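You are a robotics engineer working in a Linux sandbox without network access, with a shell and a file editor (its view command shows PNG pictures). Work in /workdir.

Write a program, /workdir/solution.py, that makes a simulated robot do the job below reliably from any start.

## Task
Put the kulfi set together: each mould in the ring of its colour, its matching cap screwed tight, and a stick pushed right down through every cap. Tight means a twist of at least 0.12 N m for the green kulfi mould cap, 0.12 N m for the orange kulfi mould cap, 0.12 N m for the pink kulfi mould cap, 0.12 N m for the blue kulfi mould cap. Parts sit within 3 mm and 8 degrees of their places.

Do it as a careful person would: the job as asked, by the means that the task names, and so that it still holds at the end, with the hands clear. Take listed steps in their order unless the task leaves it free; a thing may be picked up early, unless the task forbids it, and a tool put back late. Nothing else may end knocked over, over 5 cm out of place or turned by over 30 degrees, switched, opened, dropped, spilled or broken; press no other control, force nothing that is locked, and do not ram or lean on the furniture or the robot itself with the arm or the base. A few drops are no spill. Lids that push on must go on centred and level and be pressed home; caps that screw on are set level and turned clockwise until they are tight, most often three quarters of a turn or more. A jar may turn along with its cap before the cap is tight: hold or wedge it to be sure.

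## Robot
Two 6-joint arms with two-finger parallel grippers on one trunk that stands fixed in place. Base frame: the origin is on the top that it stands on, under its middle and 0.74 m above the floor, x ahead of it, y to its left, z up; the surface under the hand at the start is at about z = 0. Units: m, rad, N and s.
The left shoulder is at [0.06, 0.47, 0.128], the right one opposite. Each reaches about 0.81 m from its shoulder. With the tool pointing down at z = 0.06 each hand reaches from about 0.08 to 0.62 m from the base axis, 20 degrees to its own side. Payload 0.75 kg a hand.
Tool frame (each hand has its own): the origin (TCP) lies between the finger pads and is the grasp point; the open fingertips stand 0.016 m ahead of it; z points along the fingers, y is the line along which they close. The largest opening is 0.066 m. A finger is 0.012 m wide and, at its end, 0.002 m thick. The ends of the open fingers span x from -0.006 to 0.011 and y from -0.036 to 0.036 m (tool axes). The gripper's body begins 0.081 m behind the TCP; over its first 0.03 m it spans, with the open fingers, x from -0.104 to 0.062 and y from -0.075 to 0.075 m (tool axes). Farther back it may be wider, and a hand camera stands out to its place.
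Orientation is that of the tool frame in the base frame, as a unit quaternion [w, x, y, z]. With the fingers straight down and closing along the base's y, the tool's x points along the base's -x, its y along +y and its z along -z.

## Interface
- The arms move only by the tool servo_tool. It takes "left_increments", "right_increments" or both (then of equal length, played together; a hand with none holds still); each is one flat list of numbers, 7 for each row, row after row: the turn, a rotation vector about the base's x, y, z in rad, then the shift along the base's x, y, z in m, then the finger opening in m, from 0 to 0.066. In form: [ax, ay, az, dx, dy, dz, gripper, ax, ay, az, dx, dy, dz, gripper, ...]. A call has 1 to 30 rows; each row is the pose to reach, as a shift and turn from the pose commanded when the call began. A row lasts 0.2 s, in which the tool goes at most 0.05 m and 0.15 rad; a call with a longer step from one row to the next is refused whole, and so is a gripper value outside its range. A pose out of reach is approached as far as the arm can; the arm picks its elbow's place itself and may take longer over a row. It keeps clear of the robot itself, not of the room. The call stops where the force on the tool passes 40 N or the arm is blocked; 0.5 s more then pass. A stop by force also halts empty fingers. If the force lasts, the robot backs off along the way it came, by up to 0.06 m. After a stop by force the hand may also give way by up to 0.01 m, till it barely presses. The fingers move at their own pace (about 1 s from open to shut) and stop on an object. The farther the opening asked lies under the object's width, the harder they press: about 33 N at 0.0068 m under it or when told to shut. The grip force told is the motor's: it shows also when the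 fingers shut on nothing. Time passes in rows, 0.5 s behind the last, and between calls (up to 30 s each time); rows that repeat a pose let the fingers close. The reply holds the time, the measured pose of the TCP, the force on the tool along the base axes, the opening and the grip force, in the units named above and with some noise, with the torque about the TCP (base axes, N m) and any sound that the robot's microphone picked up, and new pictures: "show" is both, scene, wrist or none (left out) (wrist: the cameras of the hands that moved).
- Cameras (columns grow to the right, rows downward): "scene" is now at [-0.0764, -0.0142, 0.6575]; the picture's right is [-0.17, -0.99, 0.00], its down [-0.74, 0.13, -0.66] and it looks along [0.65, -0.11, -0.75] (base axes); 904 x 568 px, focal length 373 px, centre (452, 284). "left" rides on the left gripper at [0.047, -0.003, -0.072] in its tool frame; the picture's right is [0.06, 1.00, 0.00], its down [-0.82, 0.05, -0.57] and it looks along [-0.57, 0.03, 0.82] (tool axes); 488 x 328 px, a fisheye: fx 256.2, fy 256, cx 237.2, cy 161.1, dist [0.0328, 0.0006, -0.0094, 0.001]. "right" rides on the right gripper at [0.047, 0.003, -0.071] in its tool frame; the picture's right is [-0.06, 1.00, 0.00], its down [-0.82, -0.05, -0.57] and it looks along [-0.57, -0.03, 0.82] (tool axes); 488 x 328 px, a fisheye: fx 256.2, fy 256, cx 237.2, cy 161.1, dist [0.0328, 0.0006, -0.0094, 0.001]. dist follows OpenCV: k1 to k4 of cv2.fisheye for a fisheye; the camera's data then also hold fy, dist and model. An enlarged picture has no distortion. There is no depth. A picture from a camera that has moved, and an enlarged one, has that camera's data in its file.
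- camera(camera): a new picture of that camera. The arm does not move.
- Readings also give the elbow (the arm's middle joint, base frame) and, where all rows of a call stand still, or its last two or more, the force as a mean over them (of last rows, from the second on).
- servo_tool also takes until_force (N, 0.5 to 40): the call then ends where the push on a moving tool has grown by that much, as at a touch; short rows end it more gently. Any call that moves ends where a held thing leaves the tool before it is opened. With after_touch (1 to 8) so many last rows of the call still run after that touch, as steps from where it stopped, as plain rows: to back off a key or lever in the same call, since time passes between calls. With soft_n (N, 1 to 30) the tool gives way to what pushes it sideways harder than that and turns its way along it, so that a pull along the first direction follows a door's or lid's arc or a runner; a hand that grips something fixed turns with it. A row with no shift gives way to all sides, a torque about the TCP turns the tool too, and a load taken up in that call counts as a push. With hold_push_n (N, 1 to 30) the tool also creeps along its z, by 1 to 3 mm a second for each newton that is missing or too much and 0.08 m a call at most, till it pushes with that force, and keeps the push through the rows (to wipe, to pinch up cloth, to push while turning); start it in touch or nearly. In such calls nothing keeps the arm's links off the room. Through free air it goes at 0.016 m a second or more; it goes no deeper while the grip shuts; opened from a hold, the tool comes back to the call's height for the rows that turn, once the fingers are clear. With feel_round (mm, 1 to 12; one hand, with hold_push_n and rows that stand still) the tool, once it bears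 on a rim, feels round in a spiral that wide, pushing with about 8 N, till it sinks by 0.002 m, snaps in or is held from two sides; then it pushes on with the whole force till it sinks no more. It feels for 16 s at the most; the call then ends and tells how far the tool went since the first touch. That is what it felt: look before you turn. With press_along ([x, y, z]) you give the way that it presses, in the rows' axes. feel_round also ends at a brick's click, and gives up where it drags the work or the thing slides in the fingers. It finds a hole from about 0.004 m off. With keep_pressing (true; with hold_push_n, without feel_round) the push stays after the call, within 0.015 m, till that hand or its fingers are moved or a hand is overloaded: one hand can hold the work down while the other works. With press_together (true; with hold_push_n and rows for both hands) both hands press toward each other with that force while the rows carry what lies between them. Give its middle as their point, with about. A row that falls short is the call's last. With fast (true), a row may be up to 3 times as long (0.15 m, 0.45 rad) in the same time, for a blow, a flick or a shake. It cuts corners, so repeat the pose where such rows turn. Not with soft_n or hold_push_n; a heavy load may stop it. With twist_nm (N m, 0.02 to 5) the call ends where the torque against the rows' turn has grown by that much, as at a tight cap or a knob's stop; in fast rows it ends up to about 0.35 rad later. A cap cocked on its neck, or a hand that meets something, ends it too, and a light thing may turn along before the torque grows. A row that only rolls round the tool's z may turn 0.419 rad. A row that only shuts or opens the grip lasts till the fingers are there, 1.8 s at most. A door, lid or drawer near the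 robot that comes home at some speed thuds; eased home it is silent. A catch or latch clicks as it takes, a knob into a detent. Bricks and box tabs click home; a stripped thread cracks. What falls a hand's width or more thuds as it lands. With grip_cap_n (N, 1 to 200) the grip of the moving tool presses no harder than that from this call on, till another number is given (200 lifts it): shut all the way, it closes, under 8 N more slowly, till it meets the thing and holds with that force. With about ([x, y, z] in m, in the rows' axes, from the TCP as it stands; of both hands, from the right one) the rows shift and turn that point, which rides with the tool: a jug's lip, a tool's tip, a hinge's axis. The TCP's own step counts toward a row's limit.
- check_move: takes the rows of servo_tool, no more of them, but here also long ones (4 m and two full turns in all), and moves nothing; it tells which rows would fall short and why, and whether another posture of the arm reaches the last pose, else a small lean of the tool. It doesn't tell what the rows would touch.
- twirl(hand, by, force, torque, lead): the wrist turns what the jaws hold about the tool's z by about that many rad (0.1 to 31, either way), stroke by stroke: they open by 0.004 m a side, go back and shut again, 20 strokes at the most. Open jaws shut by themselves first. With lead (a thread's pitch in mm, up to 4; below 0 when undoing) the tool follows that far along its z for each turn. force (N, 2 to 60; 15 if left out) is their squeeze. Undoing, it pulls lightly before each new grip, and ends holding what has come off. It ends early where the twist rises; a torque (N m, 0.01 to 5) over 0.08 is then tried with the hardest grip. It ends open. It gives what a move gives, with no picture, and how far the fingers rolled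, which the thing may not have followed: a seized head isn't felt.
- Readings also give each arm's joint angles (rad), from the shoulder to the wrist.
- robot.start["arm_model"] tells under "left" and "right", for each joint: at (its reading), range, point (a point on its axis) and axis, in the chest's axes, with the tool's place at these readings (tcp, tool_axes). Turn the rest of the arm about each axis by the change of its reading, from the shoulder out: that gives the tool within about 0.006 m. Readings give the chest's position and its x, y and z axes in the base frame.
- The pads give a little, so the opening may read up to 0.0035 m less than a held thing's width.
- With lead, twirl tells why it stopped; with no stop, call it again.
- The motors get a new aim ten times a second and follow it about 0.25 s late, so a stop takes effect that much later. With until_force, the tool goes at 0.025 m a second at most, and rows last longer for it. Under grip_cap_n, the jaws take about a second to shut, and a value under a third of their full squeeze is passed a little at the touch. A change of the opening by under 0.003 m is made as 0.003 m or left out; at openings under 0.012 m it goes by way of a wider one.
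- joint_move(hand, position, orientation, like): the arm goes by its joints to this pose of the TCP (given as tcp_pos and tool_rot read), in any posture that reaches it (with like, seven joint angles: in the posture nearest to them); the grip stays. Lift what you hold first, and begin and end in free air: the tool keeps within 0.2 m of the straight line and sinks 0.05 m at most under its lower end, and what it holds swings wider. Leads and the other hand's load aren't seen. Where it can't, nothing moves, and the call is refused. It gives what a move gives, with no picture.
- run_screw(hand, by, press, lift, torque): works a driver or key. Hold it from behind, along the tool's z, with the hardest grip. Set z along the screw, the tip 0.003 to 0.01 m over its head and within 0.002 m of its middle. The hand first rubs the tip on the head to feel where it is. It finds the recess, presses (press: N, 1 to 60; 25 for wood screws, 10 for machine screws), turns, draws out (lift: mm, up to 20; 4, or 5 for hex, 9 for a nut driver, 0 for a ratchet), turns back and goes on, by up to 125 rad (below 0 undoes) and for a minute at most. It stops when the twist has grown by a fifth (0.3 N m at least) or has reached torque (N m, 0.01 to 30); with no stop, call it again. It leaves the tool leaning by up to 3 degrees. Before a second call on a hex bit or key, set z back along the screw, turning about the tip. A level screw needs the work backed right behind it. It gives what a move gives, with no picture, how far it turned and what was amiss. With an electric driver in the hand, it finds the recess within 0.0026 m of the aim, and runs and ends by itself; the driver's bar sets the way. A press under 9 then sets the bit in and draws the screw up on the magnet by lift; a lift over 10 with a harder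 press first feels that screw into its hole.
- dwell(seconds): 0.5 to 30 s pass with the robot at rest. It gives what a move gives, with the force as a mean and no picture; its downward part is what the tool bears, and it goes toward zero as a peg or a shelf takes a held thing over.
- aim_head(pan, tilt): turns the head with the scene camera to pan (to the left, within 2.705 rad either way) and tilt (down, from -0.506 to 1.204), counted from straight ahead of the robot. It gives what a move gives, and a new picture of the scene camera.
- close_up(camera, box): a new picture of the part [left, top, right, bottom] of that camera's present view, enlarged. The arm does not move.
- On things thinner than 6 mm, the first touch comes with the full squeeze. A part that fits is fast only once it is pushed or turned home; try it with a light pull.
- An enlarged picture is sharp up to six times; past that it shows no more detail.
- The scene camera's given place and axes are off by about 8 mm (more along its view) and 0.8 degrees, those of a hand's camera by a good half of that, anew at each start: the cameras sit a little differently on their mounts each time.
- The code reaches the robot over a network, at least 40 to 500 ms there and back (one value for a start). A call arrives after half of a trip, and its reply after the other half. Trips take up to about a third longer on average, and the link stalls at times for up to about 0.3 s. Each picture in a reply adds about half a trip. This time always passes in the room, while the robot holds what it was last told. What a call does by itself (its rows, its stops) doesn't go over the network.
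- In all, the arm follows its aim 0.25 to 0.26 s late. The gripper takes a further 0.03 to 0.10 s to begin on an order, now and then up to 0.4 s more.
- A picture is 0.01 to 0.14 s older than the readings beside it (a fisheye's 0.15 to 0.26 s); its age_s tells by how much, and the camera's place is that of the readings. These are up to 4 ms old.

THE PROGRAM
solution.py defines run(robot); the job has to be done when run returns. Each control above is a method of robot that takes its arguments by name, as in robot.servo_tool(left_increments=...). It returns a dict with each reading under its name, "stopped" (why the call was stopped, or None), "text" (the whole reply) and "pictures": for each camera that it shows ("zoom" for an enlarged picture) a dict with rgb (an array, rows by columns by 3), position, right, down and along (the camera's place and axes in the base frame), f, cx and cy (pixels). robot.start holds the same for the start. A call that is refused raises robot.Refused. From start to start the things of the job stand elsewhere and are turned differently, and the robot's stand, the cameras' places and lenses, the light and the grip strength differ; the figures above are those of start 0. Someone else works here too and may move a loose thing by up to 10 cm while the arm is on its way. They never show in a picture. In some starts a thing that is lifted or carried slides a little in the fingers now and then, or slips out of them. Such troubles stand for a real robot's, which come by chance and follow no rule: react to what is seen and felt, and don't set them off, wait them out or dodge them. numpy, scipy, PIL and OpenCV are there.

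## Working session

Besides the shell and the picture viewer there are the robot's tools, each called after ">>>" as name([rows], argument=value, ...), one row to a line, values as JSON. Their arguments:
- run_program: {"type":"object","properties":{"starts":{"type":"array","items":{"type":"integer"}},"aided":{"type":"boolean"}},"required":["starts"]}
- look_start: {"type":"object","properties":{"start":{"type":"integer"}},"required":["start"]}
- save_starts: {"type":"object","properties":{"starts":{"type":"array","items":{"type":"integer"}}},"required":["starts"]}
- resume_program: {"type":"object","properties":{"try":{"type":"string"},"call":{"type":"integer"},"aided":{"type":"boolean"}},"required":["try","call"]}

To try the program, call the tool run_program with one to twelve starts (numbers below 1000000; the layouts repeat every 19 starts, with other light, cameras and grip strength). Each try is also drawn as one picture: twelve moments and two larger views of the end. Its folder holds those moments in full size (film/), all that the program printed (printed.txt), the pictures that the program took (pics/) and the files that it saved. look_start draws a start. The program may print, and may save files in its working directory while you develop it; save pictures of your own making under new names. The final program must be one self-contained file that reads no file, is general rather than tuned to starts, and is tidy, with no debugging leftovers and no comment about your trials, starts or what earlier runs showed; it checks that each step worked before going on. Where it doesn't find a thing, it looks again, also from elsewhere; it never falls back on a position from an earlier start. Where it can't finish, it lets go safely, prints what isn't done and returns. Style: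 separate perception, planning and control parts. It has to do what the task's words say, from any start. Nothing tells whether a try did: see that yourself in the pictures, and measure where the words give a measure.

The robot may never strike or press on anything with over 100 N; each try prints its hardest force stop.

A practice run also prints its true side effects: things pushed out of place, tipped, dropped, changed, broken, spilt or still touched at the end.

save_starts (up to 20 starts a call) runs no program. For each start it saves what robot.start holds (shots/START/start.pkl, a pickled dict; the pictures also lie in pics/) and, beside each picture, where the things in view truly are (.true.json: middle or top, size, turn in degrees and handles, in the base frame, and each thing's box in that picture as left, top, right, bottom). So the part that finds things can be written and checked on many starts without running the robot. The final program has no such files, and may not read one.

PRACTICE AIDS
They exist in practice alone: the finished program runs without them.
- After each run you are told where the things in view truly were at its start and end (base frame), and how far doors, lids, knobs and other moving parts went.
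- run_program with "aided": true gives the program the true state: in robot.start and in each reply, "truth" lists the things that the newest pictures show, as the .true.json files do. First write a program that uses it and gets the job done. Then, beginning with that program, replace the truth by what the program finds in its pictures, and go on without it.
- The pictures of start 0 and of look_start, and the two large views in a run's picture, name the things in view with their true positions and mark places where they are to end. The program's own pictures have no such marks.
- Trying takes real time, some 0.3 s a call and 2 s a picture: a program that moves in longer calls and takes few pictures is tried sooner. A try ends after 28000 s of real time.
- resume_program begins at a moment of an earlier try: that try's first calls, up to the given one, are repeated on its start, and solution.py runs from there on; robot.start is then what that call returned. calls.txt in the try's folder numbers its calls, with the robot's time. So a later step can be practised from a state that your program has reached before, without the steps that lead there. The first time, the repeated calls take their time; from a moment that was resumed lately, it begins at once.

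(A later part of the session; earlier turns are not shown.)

```bash
cd /workdir; cat src/50_*; cat dev/util.py dev/w.py dev/ed.py
```

```text
# ======================================================================================
# Planning: where to look, grasp, hand over and put down
# ======================================================================================

# The fingers' opening before the grasp and on the part, their squeeze, how far off the hand
# first looks at the part, and how far above its home it has to be to pass into it.
Handling = namedtuple("Handling", "opening width force standoff entry")
HANDLING = {"mould": Handling(OPEN, 0.043, 18, 0.095, 0.07), "cap": Handling(OPEN, 0.051, 18, 0.07, 0.02),
            "stick": Handling(0.026, 0.005, 40, 0.055, 0.095)}
LIFT, SCREWING_REACH, ROLL_LIMIT = 0.045, 0.558, 2.8
LEANS = np.radians([0, 10, -10, 17, -17, 24, -24, 32, -32, 45, -45])
STICK_TIP_IN_SIGHT = (-0.03, 0.048)
MEETING = np.array([0.24, 0, 0.32])
Reach = namedtuple("Reach", "cost tool")


def plan_calibration(kinematics, world):
    """Joint poses, varied in lean and roll, from which the hand's camera sees the rings."""
    rings = sorted((world.ring(c) for c in COLOURS), key=kinematics.distance)
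    target, obstacles, poses = (rings[0] + 2 * rings[1]) / 3, world.obstacles(), []
    for roll, least_lean in ((-2.7, 0), (-1.4, 0.7), (0, 0), (1.4, 0.5), (2.7, 0.3)):
        for lean, distance in itertools.product(np.arange(least_lean, 1.2, 0.1), (0.13, 0.16, 0.19, 0.22)):
            q = kinematics.solve(kinematics.facing(target, lean, roll) @ Pose([0.01, 0, -distance]))
            if q is not None and obstacles.clearance(arm_balls(kinematics, q, hand_balls(OPEN))) > 0.04:
                poses.append(q)
                break
    return poses


def plan_look(kinematics, point, roll, sight):
    """The least leaning pose of the tool that has a point at `sight` in its axes."""
    for lean in np.radians(np.arange(0, 70, 2)):
        tool = kinematics.facing(point, lean, roll) @ Pose(-np.array(sight))
        if kinematics.solve(tool) is not None:
            return tool
    raise Setback("a place is too far off to look at")


def grasp_height(kind, from_top):
    otherwise, at_top = {"mould": (0.057, 0.087), "cap": (0.006, 0.0085), "stick": (0.0725, 0.125)}[kind]
    return at_top if from_top else otherwise


def held(thing, lean):
    """The part as it sits in the hand (tool axes); at lean 0 the tool points straight at its top."""
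    from_top = math.cos(lean) > 0.6
    depth = {"mould": 0, "cap": 0.011, "stick": 0.008 if from_top else 0.014}[thing.kind]
    pad = Pose([0.001 if thing.kind == "cap" else 0.0025, 0, depth], yawed(0, math.pi + lean))
    return thing.at(pad @ Pose(-UP * grasp_height(thing.kind, from_top)))


def held_from_top(load):
    return load.pose.axis[2] < -0.6


def backed(tool, distance):
    return tool + -distance * tool.axis


def aligned(tool, load, pose):
    """The tool, turned and shifted as little as it takes to have the held part at a pose."""
    R = swing(tool.R @ load.pose.axis, pose.axis) @ tool.R
    return Pose(pose.p - R @ load.pose.p, R)


def tool_poses(pose, load, count):
    """Poses of the tool, all round the part's axis, that have the held part at this pose."""
    upright = along(pose.p, pose.axis)
    return [upright @ Pose(R=yawed(spin)) @ load.pose.inverse() for spin in np.arange(count) * 2 * math.pi / count]


def strain(q):
    """How awkward a posture is."""
    near_limit = np.maximum(0.15 - np.minimum(q - Kinematics.LOW, Kinematics.HIGH - q), 0)
    return 0.15 * abs(q[5]) + 0.6 * abs(q[3]) + 6 * near_limit.sum()


def plan_reach(kinematics, obstacles, pose, load, rise, rivals=()):
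    """The best Reach for having a held part at a pose, or None.

    The hand also has to be able to back off from there, and to rise by so much. `rivals` are
    places of things like it, which its camera had better not see in one line with the part.
    """
    handling, best = HANDLING[load.kind], None
    hand = hand_balls(handling.opening)
    for tool in tool_poses(pose, load, 36):
        joints = [kinematics.solve(tool)]
        if joints[0] is None or lowest(placed(tool, hand)) < -0.002 or lowest(placed(tool, HAND_BODY)) < 0.012:
            continue
        joints += [kinematics.solve(backed(tool, handling.standoff)), kinematics.solve(tool + UP * rise)]
        if all(q is not None and abs(q[5] - joints[0][5]) < 1 for q in joints):
            clear = min(obstacles.clearance(arm_balls(kinematics, q, hand)) for q in joints)
            cost = max(strain(q) for q in joints) + 100 * max(0.025 - clear, 0)
            cost += 200 * sum(max(0.018 - abs((rival - tool.p) @ tool.R[:, 1]), 0) for rival in rivals)
            if clear > 0.006 and (best is None or cost < best.cost):
                best = Reach(cost, tool)
    return best


def plan_fitting(kinematics, world, load, colour):
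    """The best Reach for putting a held part into the set at a ring, or None."""
    home, slant = world.home(load.kind, colour), angle(load.pose.axis, -UP)
    if load.kind == "cap":
        possible = slant < 0.1 and kinematics.distance(home.p) < SCREWING_REACH + 0.008
        return Reach(10 * kinematics.distance(home.p), kinematics.facing(home.p)) if possible else None
    if slant > 0.85 or (load.kind == "stick" and not STICK_TIP_IN_SIGHT[0] < load.pose.p[0] < STICK_TIP_IN_SIGHT[1]):
        return None
    there = [thing for (_, ring), thing in world.fitted.items() if ring == colour]
    reach = plan_reach(kinematics, world.obstacles(there), home, load, HANDLING[load.kind].entry + 0.005)
    return reach and Reach(reach.cost + 4 * slant, reach.tool)


def plan_taking(kinematics, world, thing, colour):
    """The cost of the best way for a hand to hold a part so as to fit it, and that hold; or None."""
    options = []
    for lean in LEANS[np.abs(LEANS) < 0.6]:
        reach = plan_fitting(kinematics, world, held(thing, lean), colour)
        if reach:
            options.append((reach.cost, held(thing, lean)))
    return min(options, key=lambda option: option[0], default=None)


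def grasps(kinematics, world, thing):
    """The ways for a hand to take a resting part: (Reach, hold), least leaning first."""
    obstacles = world.obstacles([thing])
    rivals = [other.middle for other in world.loose if other is not thing and other.colour == thing.colour == "wood"]
    square = math.pi / 2 * round(angle(thing.pose.axis, UP) / (math.pi / 2))
    for lean in LEANS[np.abs(LEANS) < (0.35 if thing.kind == "stick" else 0.8)]:
        for way in (1, -1) if thing.lying else (1,):
            load = held(thing, way * (square + lean))
            reach = plan_reach(kinematics, obstacles, thing.pose, load, LIFT, rivals)
            if reach:
                yield Reach(reach.cost + 3 * abs(lean), reach.tool), load


def plan_regrip(kinematics, world, stick):
    """The best Reach for taking hold of a stick that stands in a cap."""
    reach = min((reach for reach, _ in grasps(kinematics, world, stick)), key=lambda reach: reach.cost, default=None)
    if not reach:
        raise Setback("a stick that stands too high is out of reach")
    return reach


Pick = namedtuple("Pick", "cost arm tool load")


def can_hand_over(load):
    """Whether the top of a held part is free for the other hand; either end of a stick will do."""
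    return load.kind == "stick" or not held_from_top(load)


def plan_pick(arms, world, thing, colour):
    """The best Pick from which a part gets to its ring, at once or by a handover; or None."""
    picks = []
    for arm, other in (arms, arms[::-1]):
        taking = plan_taking(other.kinematics, world, thing, colour)
        for reach, load in grasps(arm.kinematics, world, thing):
            fitting = plan_fitting(arm.kinematics, world, load, colour)
            if fitting:
                picks.append(Pick(reach.cost + fitting.cost, arm, reach.tool, load))
            elif taking and can_hand_over(load):
                picks.append(Pick(reach.cost + taking[0] + 4, arm, reach.tool, load))
    return min(picks, key=lambda pick: pick.cost, default=None)


def free_spots(world, thing):
    """Clear places on the table between the arms, the roomiest and most central first."""
    obstacles, spots = world.obstacles([thing]), []
    for x, y in itertools.product(np.arange(0.06, 0.45, 0.02), np.arange(-0.26, 0.27, 0.02)):
        room = obstacles.clearance(np.array([[x, y, 0.03, 0.026], [x, y, 0.11, 0.05]]))
        if room > 0.015:
            spots.append((abs(y) + 0.3 * x - 3 * min(room, 0.06), np.array([x, y, 0])))
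    return [spot for _, spot in sorted(spots, key=lambda entry: entry[0])]


def plan_relay(arms, arm, world, thing, loads, colour):
    """A hold, and the pose in which to put the part down, so that it gets on to its ring; or None."""
    obstacles, best = world.obstacles([thing]), (np.inf, None)
    for tried, spot in enumerate(free_spots(world, thing)[:50]):
        options = ((plan_reach(arm.kinematics, obstacles, rest + spot, load, LIFT), load, rest + spot) for load in loads
                   for rest in resting_poses(thing.kind)[:4] if abs(rest.axis[2] + load.pose.axis[2]) < 0.45)
        reach, load, rest = next((option for option in options if option[0]), (None,) * 3)
        onward = reach and plan_pick(arms, world.without(thing), thing.at(rest), colour)
        if onward:
            cost = reach.cost + onward.cost + 2 * (load is not loads[0]) + 0.1 * tried
            best = min(best, (cost, (load, rest)), key=lambda entry: entry[0])
        if best[1] and tried >= 4:
            break
    return best[1]


def plan_relay_pick(arms, world, thing, colour):
    """A Pick from which a part gets to its ring by being put down on the way, or None."""
    for arm in sorted(arms, key=lambda arm: arm.kinematics.distance(thing.middle)):
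        ways = sorted(grasps(arm.kinematics, world, thing), key=lambda way: way[0].cost)
        plan = ways and plan_relay(arms, arm, world, thing, [load for _, load in ways], colour)
        if plan:
            return next(Pick(reach.cost, arm, reach.tool, load) for reach, load in ways if load is plan[0])
    return None


def plan_letting_go(kinematics, world, hand):
    """A pose of the tool that has the hand and its load just above a clear place, or None."""
    obstacles = world.obstacles()
    for spot, lean in itertools.product(free_spots(world, None), (0.5, 0)):
        tool = kinematics.facing(spot, lean)
        tool = tool + UP * (0.015 - lowest(placed(tool, hand)))
        joints = [kinematics.solve(pose) for pose in (tool, tool + UP * LIFT, backed(tool, 0.1))]
        if all(q is not None and obstacles.clearance(arm_balls(kinematics, q, hand)) > 0.01 for q in joints):
            return tool
    return None


def plan_search(kinematics, world):
    """Joint poses from which the hand's camera sees what the head may not: behind the stand first."""
    obstacles = world.obstacles(table=True)
    behind = world.stand.p * LEVEL + X * 0.08 + Y * 0.1 * kinematics.side
    for x, y in (behind[:2] * [1, kinematics.side], (0.55, 0.3), (0.45, 0.5), (0.25, 0.25), (0.1, 0.15)):
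        for lean in np.arange(0, 1, 0.1):
            q = kinematics.solve(kinematics.facing(np.array([x, y * kinematics.side, 0]), lean) @ Pose([0.1, 0, -0.27]))
            if q is not None and obstacles.clearance(arm_balls(kinematics, q, hand_balls(OPEN))) > 0.04:
                yield q
                break


def plan_drag(arms, world):
    """A ring and a pull on it that bring all rings within reach for screwing; or None.

    The stand stays close to where it was found and clear of the other things.
    """
    offsets = np.array([ring_offset(colour) for colour in COLOURS])
    outline = np.array([(x, y, -0.04, 0.012) for x in np.linspace(-0.17, 0.17, 18) for y in (-0.05, 0.05)])

    def excess(stand):
        return max(min(arm.kinematics.distance(ring) for arm in arms) for ring in stand @ offsets) - SCREWING_REACH

    if excess(world.stand) < 0.004:
        return None
    around, best = world.obstacles(world.fitted.values(), stand=False), (20 * excess(world.stand), None)
    empty = [colour for colour in COLOURS if ("mould", colour) not in world.fitted]
    for colour, heading in itertools.product(empty, np.radians(np.arange(0, 360, 10))):
        stand, step = world.stand, yawed(heading)[:, 0] * 0.004
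        for count in range(1, 20):
            lever = stand.R @ ring_offset(colour)
            spin = np.cross(lever, step) / (STAND_GYRATION ** 2 + lever @ lever)
            stand = stand.nudged(np.r_[step - np.cross(spin, lever), spin])
            moved = world.origin.step_to(stand)
            if length(moved[:3]) > 0.04 or abs(moved[5]) > 0.38 or around.clearance(placed(stand, outline)) < 0.002:
                break
            cost = 20 * max(excess(stand) + 0.004, 0) + length(moved[:3]) + 0.1 * abs(moved[5])
            best = min(best, (cost, (colour, step * count)), key=lambda entry: entry[0])
    return best[1]


def plan_handover(giver, taker, world, given, taken):
    """Poses of the two tools at which one hand can take a part from the other, or None."""
    obstacles, handling, best = world.obstacles(table=True), HANDLING[given.kind], (np.inf, None)

    def postures(kinematics, pose, load, opening):
        for tool in tool_poses(pose, load, 24):
            near, far = kinematics.solve(tool), kinematics.solve(backed(tool, handling.standoff))
            if near is not None and far is not None and np.abs(near - far).max() < 0.8 and min(near[4], far[4]) > 0.35:
                balls = arm_balls(kinematics, near, hand_balls(opening))
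                if obstacles.clearance(balls) > 0.03:
                    yield strain(near), tool, balls

    for tilt in np.radians([0, 20, -20, 45, -45]):
        axis = Y * taker.side * math.cos(tilt) + UP * math.sin(tilt)
        pose = along(MEETING - axis * BULK[given.kind], axis)
        for gives, takes in itertools.product(postures(giver, pose, given, handling.opening),
                                              list(postures(taker, pose, taken, handling.opening))):
            apart = separation(gives[2], takes[2])
            cost = gives[0] + takes[0] + 200 * max(0.035 - apart, 0)
            if apart > 0.008 and cost < best[0]:
                best = cost, (gives[1], takes[1])
    return best[1]
import json, pickle, glob, os, sys, re
from PIL import Image
np.set_printoptions(suppress=True,linewidth=200,precision=4)
def load(path):
    path=re.sub(r'\.(png|json)$','',path)
    d=json.load(open(path+'.json')); d['rgb']=np.array(Image.open(path+'.png').convert('RGB')); return d
def q2R(q): return Rotation.from_quat([q[1],q[2],q[3],q[0]]).as_matrix()
def truth0(s):
    T={}
    for c in ('scene','left','right'):
        for t in json.load(open(f'/workdir/shots/{s%19}/pics/000_{c}.true.json'))['things']:
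            if t['name']=='kulfi stick': T.setdefault('sticks',set()).add(tuple(t['centre']))
            else: T[t['name']]=t
    return T
def overlay(view,items,edges=(),zoom=1):
    im=np.ascontiguousarray(np.clip(view.rgb*255,0,255).astype(np.uint8))
    im=cv2.resize(im,None,fx=zoom,fy=zoom,interpolation=cv2.INTER_CUBIC)
    for solid,pose in items:
        m=np.zeros(im.shape[:2],np.uint8)
        for piece in solid:
            px=(np.clip(view.project(pose@rim_points([piece],60)),-2000,3000)+0.5)*zoom-0.5
            cv2.fillConvexPoly(m,cv2.convexHull(np.int32(px*8)),1,shift=3)
        cv2.drawContours(im,cv2.findContours(m,cv2.RETR_LIST,cv2.CHAIN_APPROX_NONE)[0],-1,(255,255,0),1)
    for c in edges:
        px=np.int32((view.project(view.pose.p+view.edges(c)[0])+0.5)*zoom); px=px[(px>=0).all(1)&(px<im.shape[1::-1]).all(1)]
        im[px[:,1],px[:,0]]=(0,255,255)
    return im
def sheet(ims,cols,out='/workdir/v/a.png',scale=1):
    h=max(i.shape[0] for i in ims); w=max(i.shape[1] for i in ims); rows=-(-len(ims)//cols)
    W=np.zeros((h*rows,w*cols,3),np.uint8)
    for k,i in enumerate(ims): W[k//cols*h:k//cols*h+i.shape[0],k%cols*w:k%cols*w+i.shape[1]]=i
    if scale!=1: W=cv2.resize(W,None,fx=scale,fy=scale,interpolation=cv2.INTER_AREA)
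    Image.fromarray(W).save(out)
def run_log(d):
    """LOG and a map from call number to picture path"""
    L=pickle.load(open(d+'/log.pkl','rb'))
    files=sorted((f for f in glob.glob(d+'/pics/*.png') if not os.path.basename(f).startswith('000_')),key=lambda f:int(os.path.basename(f).split('_')[0]))
    idx=[i+1 for i,e in enumerate(L) if e and e[3]]
    assert len(files)==len(idx),(len(files),len(idx))
    return L,dict(zip(idx,files))
class _U(pickle.Unpickler):
    def persistent_load(self,n): return None if n=='ROBOT' else globals()[n]
def ck(path): return _U(open(path,'rb')).load()[0]
def view_of(j,path):
    p=load(path); cam=os.path.basename(path).split('_')[1][:-4]
    if cam=='zoom':
        cam='scene' if p['rgb'].shape[1]>600 or p['position'][0]<0.0 else min(('left','right'),key=lambda n:abs(p['position'][1]-(0.1 if n=='left' else -0.1)))
    return p,cam
import time
for f in sorted(__import__('glob').glob('/workdir/src/*.py'))+['/workdir/dev/util.py']: exec(open(f).read())
class FakeArm:
    def __init__(s,n): s.name=n; s.kinematics=Kinematics(1 if n=='left' else -1)
ARMS=[FakeArm('left'),FakeArm('right')]
def world_of(s):
    T=truth0(s); w=World(); st=T['kulfi stand']; w.stand=Pose([*st['centre'][:2],0.068],yawed(math.radians(st['yaw'])))
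    if 'leaflet' in T: w.leaflet=Pose([*T['leaflet']['centre'][:2],0],yawed(math.radians(T['leaflet']['yaw']+90)))
    else: w.leaflet=Pose([st['centre'][0]+0.22,st['centre'][1],0])
    for c in COLOURS:
        w.loose.append(Thing('mould',c,resting_poses('mould')[0]+np.r_[T[f'{c} kulfi mould']['centre'][:2],0]))
        w.loose.append(Thing('cap',c,Pose(np.r_[T[f'{c} kulfi mould cap']['centre'][:2],0])))
    feet=np.array([np.r_[p[:2],0] for p in T['sticks']])
    for f in feet: w.loose.append(Thing('stick','wood',Pose(f+UP*0.006)))
    row=np.linalg.svd(feet-feet.mean(0))[2][0]; w.block=Pose(feet.mean(0),yawed(math.atan2(row[1],row[0])))
    return w
def lean(load): a=load.pose.axis; return round(math.degrees(math.atan2(-a[0],-a[2])))
def sub(p,old,new):
    s=open(p).read(); assert s.count(old)==1,(p,s.count(old),old[:60]); open(p,'w').write(s.replace(old,new))
def between(p,a,b,new):
    s=open(p).read(); i=s.index(a); k=s.index(b,i); open(p,'w').write(s[:i]+new+s[k:])
G,V,F,C,K,PL,CT,J=['/workdir/src/'+n+'.py' for n in '10_geometry 20_view 30_find 35_calibrate 40_kinematics 50_plans 60_control 70_job'.split()]
```

```bash
cd /workdir; for s in 25; do grep -vE "^\s*$|^\.\.\.|headopening|  stack |checkpoint|  stand " runs/026_start$s/printed.txt | cut -c1-230 | head -150; done
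```

```text
#9 parts ['ws^164,-27', 'ws^158,-134', 'ws^162,-63', 'ws^160,-99', 'gmv333,-342', 'gc^153,116', 'omv354,158', 'oc^180,-444', 'pmv381,249', 'pc^110,-216', 'bmv330,-461', 'bc^241,175'] done 0 fitted 0 leaflet [596. -96.   0.] [0.614
#54 calibrated ('left', array([ 0.5,  0.7,  0.6, -1.7,  1.3, -2.5]), array([ 49.3,   0.5, -68.8])) ('right', array([ 1. ,  0.2,  2.1, -1.4, -1.7, -0.8]), array([ 53.9,   3.1, -68. ])) [ 7.7 -7.9  4.1]
#56 parts ['ws^169,-33', 'ws^166,-140', 'ws^169,-69', 'ws^168,-105', 'gmv340,-346', 'gc^159,111', 'omv361,154', 'oc^187,-448', 'pmv388,244', 'pc^117,-221', 'bmv337,-465', 'bc^248,170'] done 0 fitted 0 leaflet [604. -96.   0.] [0.6
#56 DRAG pink [-35.5  -6.3  -0. ]
#60   ring pink shift [ 1.4  2.5 -0. ]
#72 parts ['ws^166,-140', 'ws^169,-33', 'ws^169,-69', 'ws^168,-105', 'gmv340,-346', 'gc^159,111', 'omv361,154', 'oc^187,-448', 'pmv388,244', 'pc^117,-221', 'bmv337,-465', 'bc^248,170'] done 0 fitted 0 leaflet [604. -96.   0.] [0.6
#72 ==== DO fit_mould green t 151.9 real 439
#76   see green mould OK moved [ 6.6 -3.8 -9.3] turn 1.4 sup 0.14 share 0.99 err ([-7.0, 0.4, -12.8], 'tilt', 0.8, 180)
#79   see green mould OK moved [-1.  -0.6  0.3] turn 0.4 sup 0.20 share 0.99 err ([-7.9, -0.2, -12.4], 'tilt', 1.0, 180)
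#81 grasped right green mould pad [ 1.1 -0.   0.6] lean (179.8, 0.2) gap 0.0437 q [ 0.39  0.07  2.2   0.02  0.89 -1.18] lead [ 0.9 -4.5 -3.7  1.4 -4.2  0.1] est [ 2.6 -7.  -7.5  7.1 -3.6 -5. ]
#84   see green mould OK moved [0.1 1.  0.3] turn 1.3 sup 0.17 share 1.00 err ([-8.1, 1.5, -14.7], 'tilt', 0.9, 180)
#84   in hand right green mould pad [ 0.1 -0.   0.3] lean (-178.9, -0.1) gap 0.0437
#84 put_down [260.  40. 102.]
#88   see green mould OK moved [-0.1 -0.2  0.4] turn 0.2 sup 0.20 share 1.00 err ([-5.8, 1.1, -16.6], 'tilt', 0.3, 179)
#88   in hand right green mould pad [ 0.3 -0.1 -0. ] lean (-179.0, -0.0) gap 0.0437
#92 releasing green mould [260.3  40.6 100.3] tilt 179.8 z 43.2 xy [260.4  41.1] q6 -0.01 F [ 1.   2.9 -1.5] T [-0.11  0.01 -0.06] gap 0.0437
#94 released right
#100   see green mould NO moved [0. 0. 0.] turn 0.0 sup 0.00 share 0.00 err ([-14.0, -97.0, 28.0], 'tilt', 0.0, 92)
#100 (setback in) fit_mould grasp ['fit_mould', 'seat_mould', 'fetch', 'pick_up', 'grasp']
Setback: the green mould is not where it was
#100 withdraw
#107 parts ['ws^169,-33', 'ws^166,-140', 'ws^169,-69', 'ws^167,-105', 'gmL254,128', 'gc^159,111', 'omv361,154', 'oc^187,-448', 'pmv388,244', 'pc^117,-221', 'bmv337,-465', 'bc^247,170'] done 0 fitted 0 leaflet [604. -96.   0.] [0.6
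#107 ==== DO fit_mould green t 228.6 real 703
#107 (setback in) fit_mould pick_up ['fit_mould', 'seat_mould', 'fetch', 'pick_up']
Setback: there is no way to get the green mould to its ring
#107 withdraw
#110 parts ['ws^166,-140', 'ws^170,-33', 'ws^167,-105', 'ws^169,-69', 'gmL254,128', 'gc^159,111', 'omv361,154', 'oc^187,-448', 'pmv388,244', 'pc^117,-221', 'bmv337,-465', 'bc^247,171'] done 0 fitted 0 leaflet [604. -96.   0.] [0.6
#110 ==== DO fit_mould green t 237.2 real 729
#110 (setback in) fit_mould pick_up ['fit_mould', 'seat_mould', 'fetch', 'pick_up']
Setback: there is no way to get the green mould to its ring
#110 withdraw
#113 parts ['ws^170,-33', 'ws^165,-140', 'ws^168,-105', 'ws^170,-69', 'gmL254,128', 'gc^159,111', 'omv361,154', 'oc^187,-448', 'pmv388,244', 'pc^117,-221', 'bmv337,-465', 'bc^247,171'] done 0 fitted 0 leaflet [604. -96.   0.] [0.6
#113 ==== DO fit_mould green t 246.7 real 756
#113 (setback in) fit_mould pick_up ['fit_mould', 'seat_mould', 'fetch', 'pick_up']
Setback: there is no way to get the green mould to its ring
#113 withdraw
#116 parts ['ws^172,-33', 'ws^166,-140', 'ws^170,-69', 'ws^168,-104', 'gmL254,128', 'gc^159,111', 'omv361,154', 'oc^187,-448', 'pmv388,244', 'pc^117,-221', 'bmv337,-465', 'bc^247,170'] done 0 fitted 0 leaflet [604. -96.   0.] [0.6
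#116 ==== DO fit_mould green t 255.8 real 784
#116 (setback in) fit_mould pick_up ['fit_mould', 'seat_mould', 'fetch', 'pick_up']
Setback: there is no way to get the green mould to its ring
#116 withdraw
#119 parts ['ws^171,-33', 'ws^166,-140', 'ws^168,-105', 'ws^169,-69', 'gmL254,128', 'gc^159,111', 'omv361,154', 'oc^187,-448', 'pmv388,244', 'pc^117,-221', 'bmv337,-465', 'bc^247,171'] done 0 fitted 0 leaflet [604. -96.   0.] [0.6
#119 ==== DO fit_mould green t 263.5 real 810
#119 (setback in) fit_mould pick_up ['fit_mould', 'seat_mould', 'fetch', 'pick_up']
Setback: there is no way to get the green mould to its ring
#119 withdraw
#122 parts ['ws^171,-33', 'ws^166,-140', 'ws^168,-105', 'ws^169,-69', 'gmL254,128', 'gc^159,111', 'omv361,154', 'oc^187,-448', 'pmv388,244', 'pc^117,-221', 'bmv337,-465', 'bc^247,171'] done 0 fitted 0 leaflet [604. -96.   0.] [0.6
#122 ==== DO fit_mould orange t 272.6 real 842
#126   see orange mould OK moved [ 6.8  3.1 -6.9] turn 0.4 sup 0.16 share 1.00 err ([-8.6, -0.8, -9.5], 'tilt', 0.9, 180)
#129   see orange mould OK moved [ 0.4  1.7 -1.2] turn 0.2 sup 0.20 share 1.00 err ([-8.1, 0.9, -10.7], 'tilt', 0.7, 180)
#131 grasped left orange mould pad [ 2.  -0.  -0.2] lean (-180.0, 0.3) gap 0.042 q [-0.78  0.43  1.65  0.    1.08 -1.51] lead [ 3.2 -9.1 -5.2  4.1 -1.8 -1.4] est [  9.5  -7.2 -11.1  15.8  -9.2   0.3]
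#134   see orange mould OK moved [1.3 1.2 1.3] turn 1.0 sup 0.18 share 1.00 err ([-7.1, 1.8, -12.7], 'tilt', 1.7, 179)
#134   in hand left orange mould pad [ 0.2  0.1 -1.6] lean (-179.1, -0.2) gap 0.042
#134 handover
#138   see orange mould OK moved [-0.  -0.5  0.1] turn 0.4 sup 0.16 share 0.97 err ([0.9, -5.3, -15.9], 'tilt', 70.9, 69)
#138   in hand left orange mould pad [ 0.1  0.2 -1.1] lean (-179.5, -0.2) gap 0.042
#142   see orange mould OK moved [ 1.9  7.4 -1.3] turn 4.6 sup 0.13 share 1.00 err ([3.3, 2.0, -15.5], 'tilt', 68.2, 69)
#145   see orange mould OK moved [-1.9 -0.4 -1.1] turn 0.6 sup 0.15 share 1.00 err ([2.3, 1.7, -16.6], 'tilt', 68.2, 69)
#147 grasped right orange mould pad [2.3 0.  0.6] lean (0.4, 0.1) gap 0.0445 q [ 0.99 -0.14  1.82  1.03  0.57  0.13] lead [  5.3  -4.9 -22.9  -2.2  -1.7   4.8] est [ -1.4  -7.6 -12.7  -8.  -13.  -13.5]
#147 releasing orange mould [239.6  53.9 297.4] tilt 71.0 z 316.2 xy [240.1  -1.1] q6 -0.20 F [0.4 0.9 1.7] T [ 0.04 -0.08 -0.05] gap 0.0417
#149 released left
#151   see orange mould OK moved [-0.5 -1.1  0.3] turn 1.2 sup 0.14 share 1.00 err ([1.2, 1.0, -16.0], 'tilt', 68.0, 69)
#151   in hand right orange mould pad [ 2.1  0.1 -0.5] lean (1.6, 0.1) gap 0.0437
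#157   see orange mould OK moved [ 0.7  0.3 -0.1] turn 1.8 sup 0.14 share 1.00 err ([-3.8, 0.6, -14.5], 'tilt', 1.6, 1)
#157   in hand right orange mould pad [ 2.3  0.1 -0.4] lean (-0.1, 0.7) gap 0.0437
#157   ring orange shift [ 0.2  0.8 -0.1]
#161 releasing orange mould [ 331.2 -168.3   -1.8] tilt 0.1 z 84.8 xy [ 332.9 -166.7] q6 0.05 F [0.8 0.5 1.2] T [-0.01  0.06  0.09] gap 0.0437
#163 released right
#167 parts ['ws^172,-33', 'ws^166,-140', 'ws^169,-69', 'ws^167,-104', 'gmL254,128', 'gc^159,111', 'oc^187,-448', 'pmv388,244', 'pc^117,-221', 'bmv337,-465', 'bc^247,171'] done 1 fitted 1 leaflet [604. -96.   0.] [0.614, -0.1, 0.13
#167 ==== DO fit_mould pink t 364.1 real 1245
#171   see pink mould OK moved [ 7.6  4.  -6.4] turn 1.0 sup 0.16 share 1.00 err ([-9.8, -1.2, -8.7], 'tilt', 0.4, 180)
#174   see pink mould OK moved [ 0.6  1.4 -0.9] turn 0.2 sup 0.20 share 1.00 err ([-9.2, 0.3, -9.6], 'tilt', 0.6, 180)
#177 grasped left pink mould pad [ 2.6  0.  -0.2] lean (180.0, -0.0) gap 0.042 q [-0.57  0.32  1.82 -0.02  1.01  0.14] lead [  3.8 -17.9  -3.6   0.6  -3.5   1.1] est [ 13.7  -9.9 -10.6  35.1  -1.8   6.4]
#180   see pink mould OK moved [ 1.8 -1.5 -0.8] turn 0.9 sup 0.19 share 1.00 err ([-7.7, -1.7, -11.3], 'tilt', 1.4, 180)
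#180   in hand left pink mould pad [0.2 0.  0.6] lean (-179.1, 0.1) gap 0.042
#180 handover
#184   see pink mould OK moved [-0.1 -0.8 -0.3] turn 0.5 sup 0.17 share 0.98 err ([0.6, -6.2, -13.1], 'tilt', 69.8, 109)
#184   in hand left pink mould pad [ 0.2 -0.1  1.4] lean (-179.6, 0.1) gap 0.042
#188   see pink mould OK moved [-0.4  8.8 -8.1] turn 5.4 sup 0.14 share 0.97 err ([0.6, 2.7, -22.8], 'tilt', 74.3, 109)
#191   see pink mould OK moved [-1.2 -0.7 -0.3] turn 0.5 sup 0.16 share 0.97 err ([0.4, 2.0, -24.1], 'tilt', 74.9, 109)
#193 grasped right pink mould pad [ 4.3 -0.   0.4] lean (0.2, -0.0) gap 0.0437 q [ 0.99  0.03  2.18  2.54  1.03 -0.02] lead [  5.9  -9.6 -17.7   0.4   0.2   5.9] est [ 21.4  -7.1 -10.8 -20.1  -7.2   8.1]
#193 releasing pink mould [237.5  56.1 340.2] tilt 109.9 z 321.3 xy [238.1   3.8] q6 0.18 F [ 1.6 -0.1  0.9] T [0.06 0.06 0.05] gap 0.042
#195 released left
#197   see pink mould OK moved [-1.8 -1.5  2.2] turn 1.5 sup 0.15 share 0.99 err ([-0.8, 2.2, -22.8], 'tilt', 73.7, 109)
#197   in hand right pink mould pad [ 6.6 -0.3 -0.6] lean (1.7, 0.1) gap 0.0431
#203   see pink mould OK moved [0.1 0.  0. ] turn 0.3 sup 0.15 share 1.00 err ([-4.5, 1.8, -14.8], 'tilt', 0.5, 1)
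#203   in hand right pink mould pad [ 6.6 -0.2 -0.6] lean (1.6, 0.3) gap 0.0431
#203   ring pink shift [0.7 1.8 1.5]
#207 releasing pink mould [362.2 -92.5  -1.5] tilt 0.3 z 85.0 xy [366.2 -87.2] q6 -0.07 F [0.1 0.3 1.2] T [-0.09  0.03 -0.04] gap 0.0431
#209 released right
#213 parts ['ws^171,-33', 'ws^166,-140', 'ws^170,-69', 'ws^168,-105', 'gmL254,128', 'gc^159,111', 'oc^187,-448', 'pc^117,-221', 'bmv337,-465', 'bc^247,171'] done 2 fitted 2 leaflet [604. -96.   0.] [0.614, -0.1, 0.133] block [165.
#213 ==== DO fit_mould blue t 456.8 real 1553
#217   see blue mould OK moved [ 7.7 -4.3 -8.4] turn 1.0 sup 0.16 share 1.00 err ([-6.0, 3.1, -11.4], 'tilt', 0.7, 180)
#220   see blue mould OK moved [-0.9 -0.2 -0.5] turn 0.3 sup 0.20 share 1.00 err ([-6.8, 2.8, -11.9], 'tilt', 0.7, 180)
#223 grasped right blue mould pad [ 2.2  0.  -0.6] lean (179.8, -0.3) gap 0.0428 q [-0.01 -0.    2.29  0.01  0.86 -0.08] lead [ -4.6 -18.   -3.2   3.5  -0.8  -4.4] est [ -1.5 -10.3  -4.9 -11.7  11.7  -3.2]
#226   see blue mould OK moved [ 1.3  0.  -0.6] turn 1.0 sup 0.19 share 1.00 err ([-4.9, 2.8, -13.4], 'tilt', 1.1, 180)
#226   in hand right blue mould pad [ 0.9 -0.1 -0. ] lean (-179.1, -0.1) gap 0.0426
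#226 handover
#230   see blue mould OK moved [0.1 0.1 0. ] turn 0.1 sup 0.20 share 1.00 err ([-1.6, 4.2, -15.8], 'tilt', 44.6, 135)
#230   in hand right blue mould pad [0.8 0.  0. ] lean (-179.0, -0.2) gap 0.0426
#234   see blue mould OK moved [ 5.2 -9.9  2.2] turn 2.1 sup 0.13 share 0.85 err ([3.8, -6.9, -14.8], 'tilt', 46.6, 135)
#237   see blue mould OK moved [-1.7  2.  -1. ] turn 1.2 sup 0.15 share 0.89 err ([2.1, -5.0, -15.9], 'tilt', 47.8, 135)
#239 grasped left blue mould pad [ 2.7  0.  -0.7] lean (16.9, 0.1) gap 0.0428 q [-1.01  0.16  2.15 -2.64  1.28 -0.43] lead [ -1.8  -9.8 -11.9  -1.6   1.   -1.9] est [ -4.1  -7.8 -13.   -7.9 -11.1   7.8]
#239 releasing blue mould [239.6 -39.6 360.9] tilt 135.1 z 320.6 xy [239.9   0.6] q6 0.92 F [-0.6 -2.4  0.3] T [-0.07  0.01  0.07] gap 0.0431
#241 released right
#243   see blue mould OK moved [ 0.3  1.2 -0.1] turn 0.9 sup 0.15 share 0.96 err ([1.8, -4.9, -16.2], 'tilt', 47.3, 135)
#243   in hand left blue mould pad [ 2.7 -0.4 -1.8] lean (17.7, -0.1) gap 0.0423
#250   see blue mould OK moved [ 0.4 -0.7  0.2] turn 0.9 sup 0.12 share 0.97 err ([-4.4, -4.1, -14.5], 'tilt', 0.5, 1)
#250   in hand left blue mould pad [ 2.3 -0.5 -1.8] lean (16.9, -0.0) gap 0.0423
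#250   ring blue shift [ 0.6 -0.5  0.4]
#257 releasing blue mould [397.3 -20.7  -1.6] tilt 0.3 z 84.3 xy [399.3 -23. ] q6 -0.11 F [ 0.5 -0.7 -0.6] T [0.01 0.04 0.01] gap 0.0423
#259 released left
#263 parts ['ws^166,-140', 'ws^172,-33', 'ws^167,-104', 'ws^169,-69', 'gmL254,128', 'gc^159,111', 'oc^187,-448', 'pc^117,-221', 'bc^247,171'] done 3 fitted 3 leaflet [604. -96.   0.] [0.614, -0.1, 0.133] block [165.4 -83.8   0. ]
#263 ==== DO fit_cap orange t 557.1 real 1912
#267   see orange cap OK moved [  1.5  -4.3 -10.5] turn 0.1 sup 0.14 share 1.00 err ([-7.6, 1.0, -12.4], 'tilt', 0.3, 0)
#270   see orange cap OK moved [-0.8 -0.3  1.4] turn 0.0 sup 0.15 share 1.00 err ([-8.3, 0.8, -11.0], 'tilt', 0.3, 0)
#276 grasped right orange cap pad [ 2.1 -0.  12.7] lean (-16.6, -0.0) gap 0.0518 q [ 0.13 -0.18  2.64  0.    0.97 -0.01] lead [ 13.9  18.6  15.3   6.  -16.1   7.7] est [  9.1   9.8  18.7  46.5 -43.1  -1.7]
#279   see orange cap OK moved [-0.8 -0.   1.4] turn 0.9 sup 0.14 share 0.99 err ([-7.6, -0.0, -10.9], 'tilt', 1.3, 1)
#279   in hand right orange cap pad [ 3.3  0.1 11.6] lean (-17.5, 0.2) gap 0.0515
#279 put_down [280.  20.   0.]
#284   see orange cap OK moved [-0.1  0.1 -0.2] turn 0.3 sup 0.14 share 0.99 err ([-7.0, -1.3, -15.1], 'tilt', 0.4, 1)
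#284   in hand right orange cap pad [ 3.1  0.1 11.8] lean (-17.3, 0.4) gap 0.0515
#289 releasing orange cap [278.1  17.3  -5.6] tilt 0.7 z 13.2 xy [272.7  21. ] q6 -1.26 F [ 2.4 10.5 -1.2] T [-0.03  0.02  0.03] gap 0.0515
#291 released right
#295   see orange cap OK moved [-3.8 -0.2 -2.4] turn 0.0 sup 0.05 share 0.85 err ([-7.8, -1.2, -2.2], 'tilt', 0.0, 0)
#298   see orange cap OK moved [ -0.4  -0.5 -12.9] turn 0.1 sup 0.11 share 1.00 err ([-8.2, -1.8, -15.1], 'tilt', 0.1, 0)
#300 grasped right orange cap pad [ 1.2  0.  10.7] lean (-0.0, 0.2) gap 0.0493 q [ 1.16  0.77  1.12 -0.    1.25 -1.11] lead [  3.4 -10.6  11.3   0.6 -20.6   6.2] est [  6.6  14.6   4.3  -7.5 -20.5   4. ]
#303   see orange cap OK moved [ 0.6 -1.   0.9] turn 1.3 sup 0.14 share 1.00 err ([-7.9, -2.1, -15.2], 'tilt', 0.9, 1)
#303   in hand right orange cap pad [2.3 0.2 9.8] lean (-1.2, 0.5) gap 0.0493
#307   see orange cap OK moved [-0.1  0.   0.2] turn 1.3 sup 0.11 share 0.99 err ([-5.5, 0.2, -14.2], 'tilt', 0.1, 1)
#307   in hand right orange cap pad [2.2 0.1 9.6] lean (-0.1, -0.2) gap 0.0493
#307   ring orange shift [0.9 1.6 0.6]
#307   opening 0.0203 score 0.53 [ 330.9 -166.9  100.1] [-1.  -0.2  0. ]
#317   trim 0.1
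#318   sink 13.5 z 112.2 xy [ 329.1 -168. ] q6 -2.80 F [-2.3 -3.   4.5] T [-0.02  0.06 -0.03] gap 0.0493 tip [ 330.7 -167.5   94. ]
#328   trim 0.3
#329   sink 15.2 z 123.3 xy [ 331.6 -166. ] q6 -2.80 F [-3.8 -3.2  7.6] T [0.17 0.02 0.01] gap 0.0361 tip 
#330   press 14 z 123.3 xy [ 331.8 -165.7] q6 -2.80 F [-2.6 -3.9 12.6] T [ 0.21 -0.06  0.02] gap 0.0361
#333 twisted orange cap (14,) False z 120.7 xy [ 331.8 -166. ] q6 2.80 F [-1.5 -0.3  2.7] T [0.01 0.1  0.04] gap 0.0358
#339   trim 0.9
#340   sink 10.8 z 120.8 xy [ 332.3 -165.7] q6 -2.80 F [-4.3 -4.4  4.2] T [0.19 0.04 0.07] gap 0.0361 tip 
#342   press 32 z 120.4 xy [ 332.5 -165.6] q6 -2.80 F [ 0.1  0.3 33.2] T [0.13 0.15 0.06] gap 0.0361
   # 343 servo_tool ['stopped in row 22 (right hand): the torque grew by the amount asked; the commanded pose is now the measured one']
#343 twisted orange cap (32, 0.16) True z 119.5 xy [ 331.8 -167.1] q6 0.04 F [ 0.5 -0.3  1.9] T [-0.01  0.15 -0.1 ] gap 0.0361
#348   trim 0.5
#349   sink 9.3 z 119.7 xy [ 332.1 -165.5] q6 -2.79 F [-0.7 -0.9  3.4] T [0.   0.02 0.  ] gap 0.0361 tip 
#351   press 32 z 119.1 xy [ 332.1 -165.2] q6 -2.79 F [-1.  -2.2 30.1] T [0.27 0.17 0.06] gap 0.0361
   # 352 servo_tool ['stopped in row 3 (right hand): the torque grew by the amount asked; the commanded pose is now the measured one']
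#352 twisted orange cap (32, 0.16) True z 119.6 xy [ 332.1 -165.5] q6 -2.55 F [ 0.7 -0.2  2.3] T [ 0.01  0.06 -0.05] gap 0.0361
#358 parts ['ws^171,-33', 'ws^166,-140', 'ws^167,-105', 'ws^170,-69', 'gmL254,128', 'gc^159,111', 'pc^117,-221', 'bc^247,171'] done 4 fitted 4 leaflet [604. -96.   0.] [0.614, -0.1, 0.133] block [165.4 -83.9   0. ]
```

```bash
cd /workdir; grep -n "def find_stand" -A22 src_bak_ctx5/30_find.py | tail -8; grep -n "find_stand\|world.stand *[,=]" src_bak_ctx5/70_job.py; for d in runs/026_start*; do echo $d $(grep -m1 "  stand " $d/printed.txt) "|" $(grep -m1 calibrated $d/printed.txt| sed 's/array//g; s/  */ /g' | cut -c1-200); done
```

```text
199-        sticks.append(Thing("stick", "wood", fit.pose))
200-        sight = unit((foot - view.pose.p) * LEVEL)
201-        score[np.abs(np.cross(sight, feet[:, 0] - foot)[:, 2]) < 0.012] = 0
202-    return sticks
203-
204-
205-def find_lying_sticks(view, known):
206-    """The sticks that lie on the table."""
55:        stand = next(filter(None, map(find_stand, self.head_views())), None)
65:            rough = Fit([view], stand_parts(), world.stand, spread(0.015, 0.008, 0.03, 0.1), 0.03)
78:        world.stand, rig.scene_mount, found = calibrate(sightings, world.stand, stated_pose(rig.lenses["scene"]), hands)
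86:            fit = Fit([view], stand_parts(), self.world.stand, spread(0.01, 1e-4, 1e-4, 0.05), 0.008)
123:            found = find_standing_sticks(view, block) if block else []
295:        shift = confirm_ring(view, self.world.stand, colour)
runs/026_start20 #53 stand [309.6 0.6 61.6] 73.4 | #52 calibrated ('left', ([ 1.5, 0. , 0.7, -4.1, -0.1, -1.8]), ([ 54.2, -1.5, -76. ])) ('right', ([-0.9, 0.1, 0.5, 1.4, 1. , -2.1]), ([ 45.3, 2.8, -70.7])) [11.6 2.9 -4.1]
runs/026_start22 #53 stand [369. -34.8 63.1] -96.8 | #52 calibrated ('left', ([-1.8, 0.9, -0.6, 1.4, -2.2, -0.8]), ([ 48. , -5.7, -71.3])) ('right', ([ 0.6, -0. , 0.9, -2.8, 0.4, -3.7]), ([ 48.2, 3.8, -81.9])) [10.7 -6.8 2.5]
runs/026_start25 #55 stand [ 372.9 -126.3 54.7] 66.5 | #54 calibrated ('left', ([ 0.5, 0.7, 0.6, -1.7, 1.3, -2.5]), ([ 49.3, 0.5, -68.8])) ('right', ([ 1. , 0.2, 2.1, -1.4, -1.7, -0.8]), ([ 53.9, 3.1, -68. ])) [ 7.7 -7.9 4.1]
runs/026_start27 #55 stand [437.2 -79.5 52.5] -108.0 | #54 calibrated ('left', ([ 1.5, 1.6, -0.2, -0.8, 0.4, 1.9]), ([ 47.1, -0.3, -70.8])) ('right', ([ 1.4, 1.9, -0.2, -4.3, -2.6, -1.7]), ([ 38.8, 3.5, -68.5])) [ 0.4 0.2 -4.4]
runs/026_start31 #55 stand [246.1 -1.3 68.9] -90.1 | #54 calibrated ('left', ([-0.1, 0.7, -0.4, -0.7, 0.7, -0.1]), ([ 51. , 0.1, -73.5])) ('right', ([ 1.1, 0.5, -0.2, -2.6, 0.3, 1. ]), ([ 44.8, -0.3, -68.9])) [ -0.5 -16.3 8.5]
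runs/026_start33 #55 stand [ 391. -113.4 67.7] -97.3 | #54 calibrated ('left', ([ 1. , 0. , -0.2, -2.6, -0.6, -0.6]), ([ 52.7, -4.1, -71.9])) ('right', ([-1.9, 0. , 0.1, 2.6, -0.1, 1.1]), ([ 48. , 3.4, -68.7])) [ 0.4 -8.6 3.2]
runs/026_start34 #56 stand [291.6 -95.6 69.9] -89.4 | #55 calibrated ('left', ([ 0.6, -0.1, -0.3, -3. , 1.7, -1.3]), ([ 44.1, -2.9, -76.8])) ('right', ([ 1.9, 0.1, 0. , -4.8, 1.2, -2.4]), ([ 41.5, 4.5, -70.4])) [ 4.7 4.8 -5.9]
runs/026_start37 #56 stand [270.8 -64.4 58.2] -93.4 | #55 calibrated ('left', ([-1.3, 1.3, 0.1, 2.7, -0.2, -0.7]), ([ 42.9, 0. , -67.5])) ('right', ([ 1.7, 0.3, 1.5, -3.5, -1.4, 0.2]), ([ 49.5, 5.3, -72.6])) [ 3.4 -0.2 -3.2]
runs/026_start38 #55 stand [323.6 -32.3 61.2] 86.8 | #54 calibrated ('left', ([-0.5, 0.5, 0.6, 2. , 0.2, 2. ]), ([ 46.9, -1.7, -75. ])) ('right', ([-0.2, -0.2, 1.4, 1.6, -1.1, -0.5]), ([ 52.1, 2.8, -78.8])) [ 3.2 -5. -0.4]
runs/026_start47 #55 stand [ 335.1 -113.2 56.3] -96.8 | #54 calibrated ('left', ([-0.9, 0.9, 0.3, 2. , 1.6, -3.5]), ([ 46.6, -7. , -69.3])) ('right', ([-0.3, 0.3, 2.2, 1.1, -0.6, 0.3]), ([ 49.3, 0.8, -83.9])) [ 2.2 -6.9 2.8]
runs/026_start55 #60 stand [376. -53.1 63.8] -100.4 | #59 calibrated ('left', ([-0.6, 0.5, 0.2, 1.8, 0.1, -0.3]), ([ 39.9, -2.1, -70.7])) ('right', ([ 0.9, 0.4, 0.3, -1.4, -0.8, -4.6]), ([ 45.8, 5. , -76.1])) [ 1.1 -1.1 -2.7]
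runs/026_start59 #55 stand [370.5 -31.6 56.6] -96.2 | #54 calibrated ('left', ([ 0.3, 0.9, 0.5, -3.3, -2.6, -2.3]), ([ 43.9, -1.8, -67.7])) ('right', ([-0.3, 0.7, 0.7, -2.8, 1.8, -4.3]), ([ 55.2, -0.3, -77.5])) [ 3.7 -3.4 -0.9]
```

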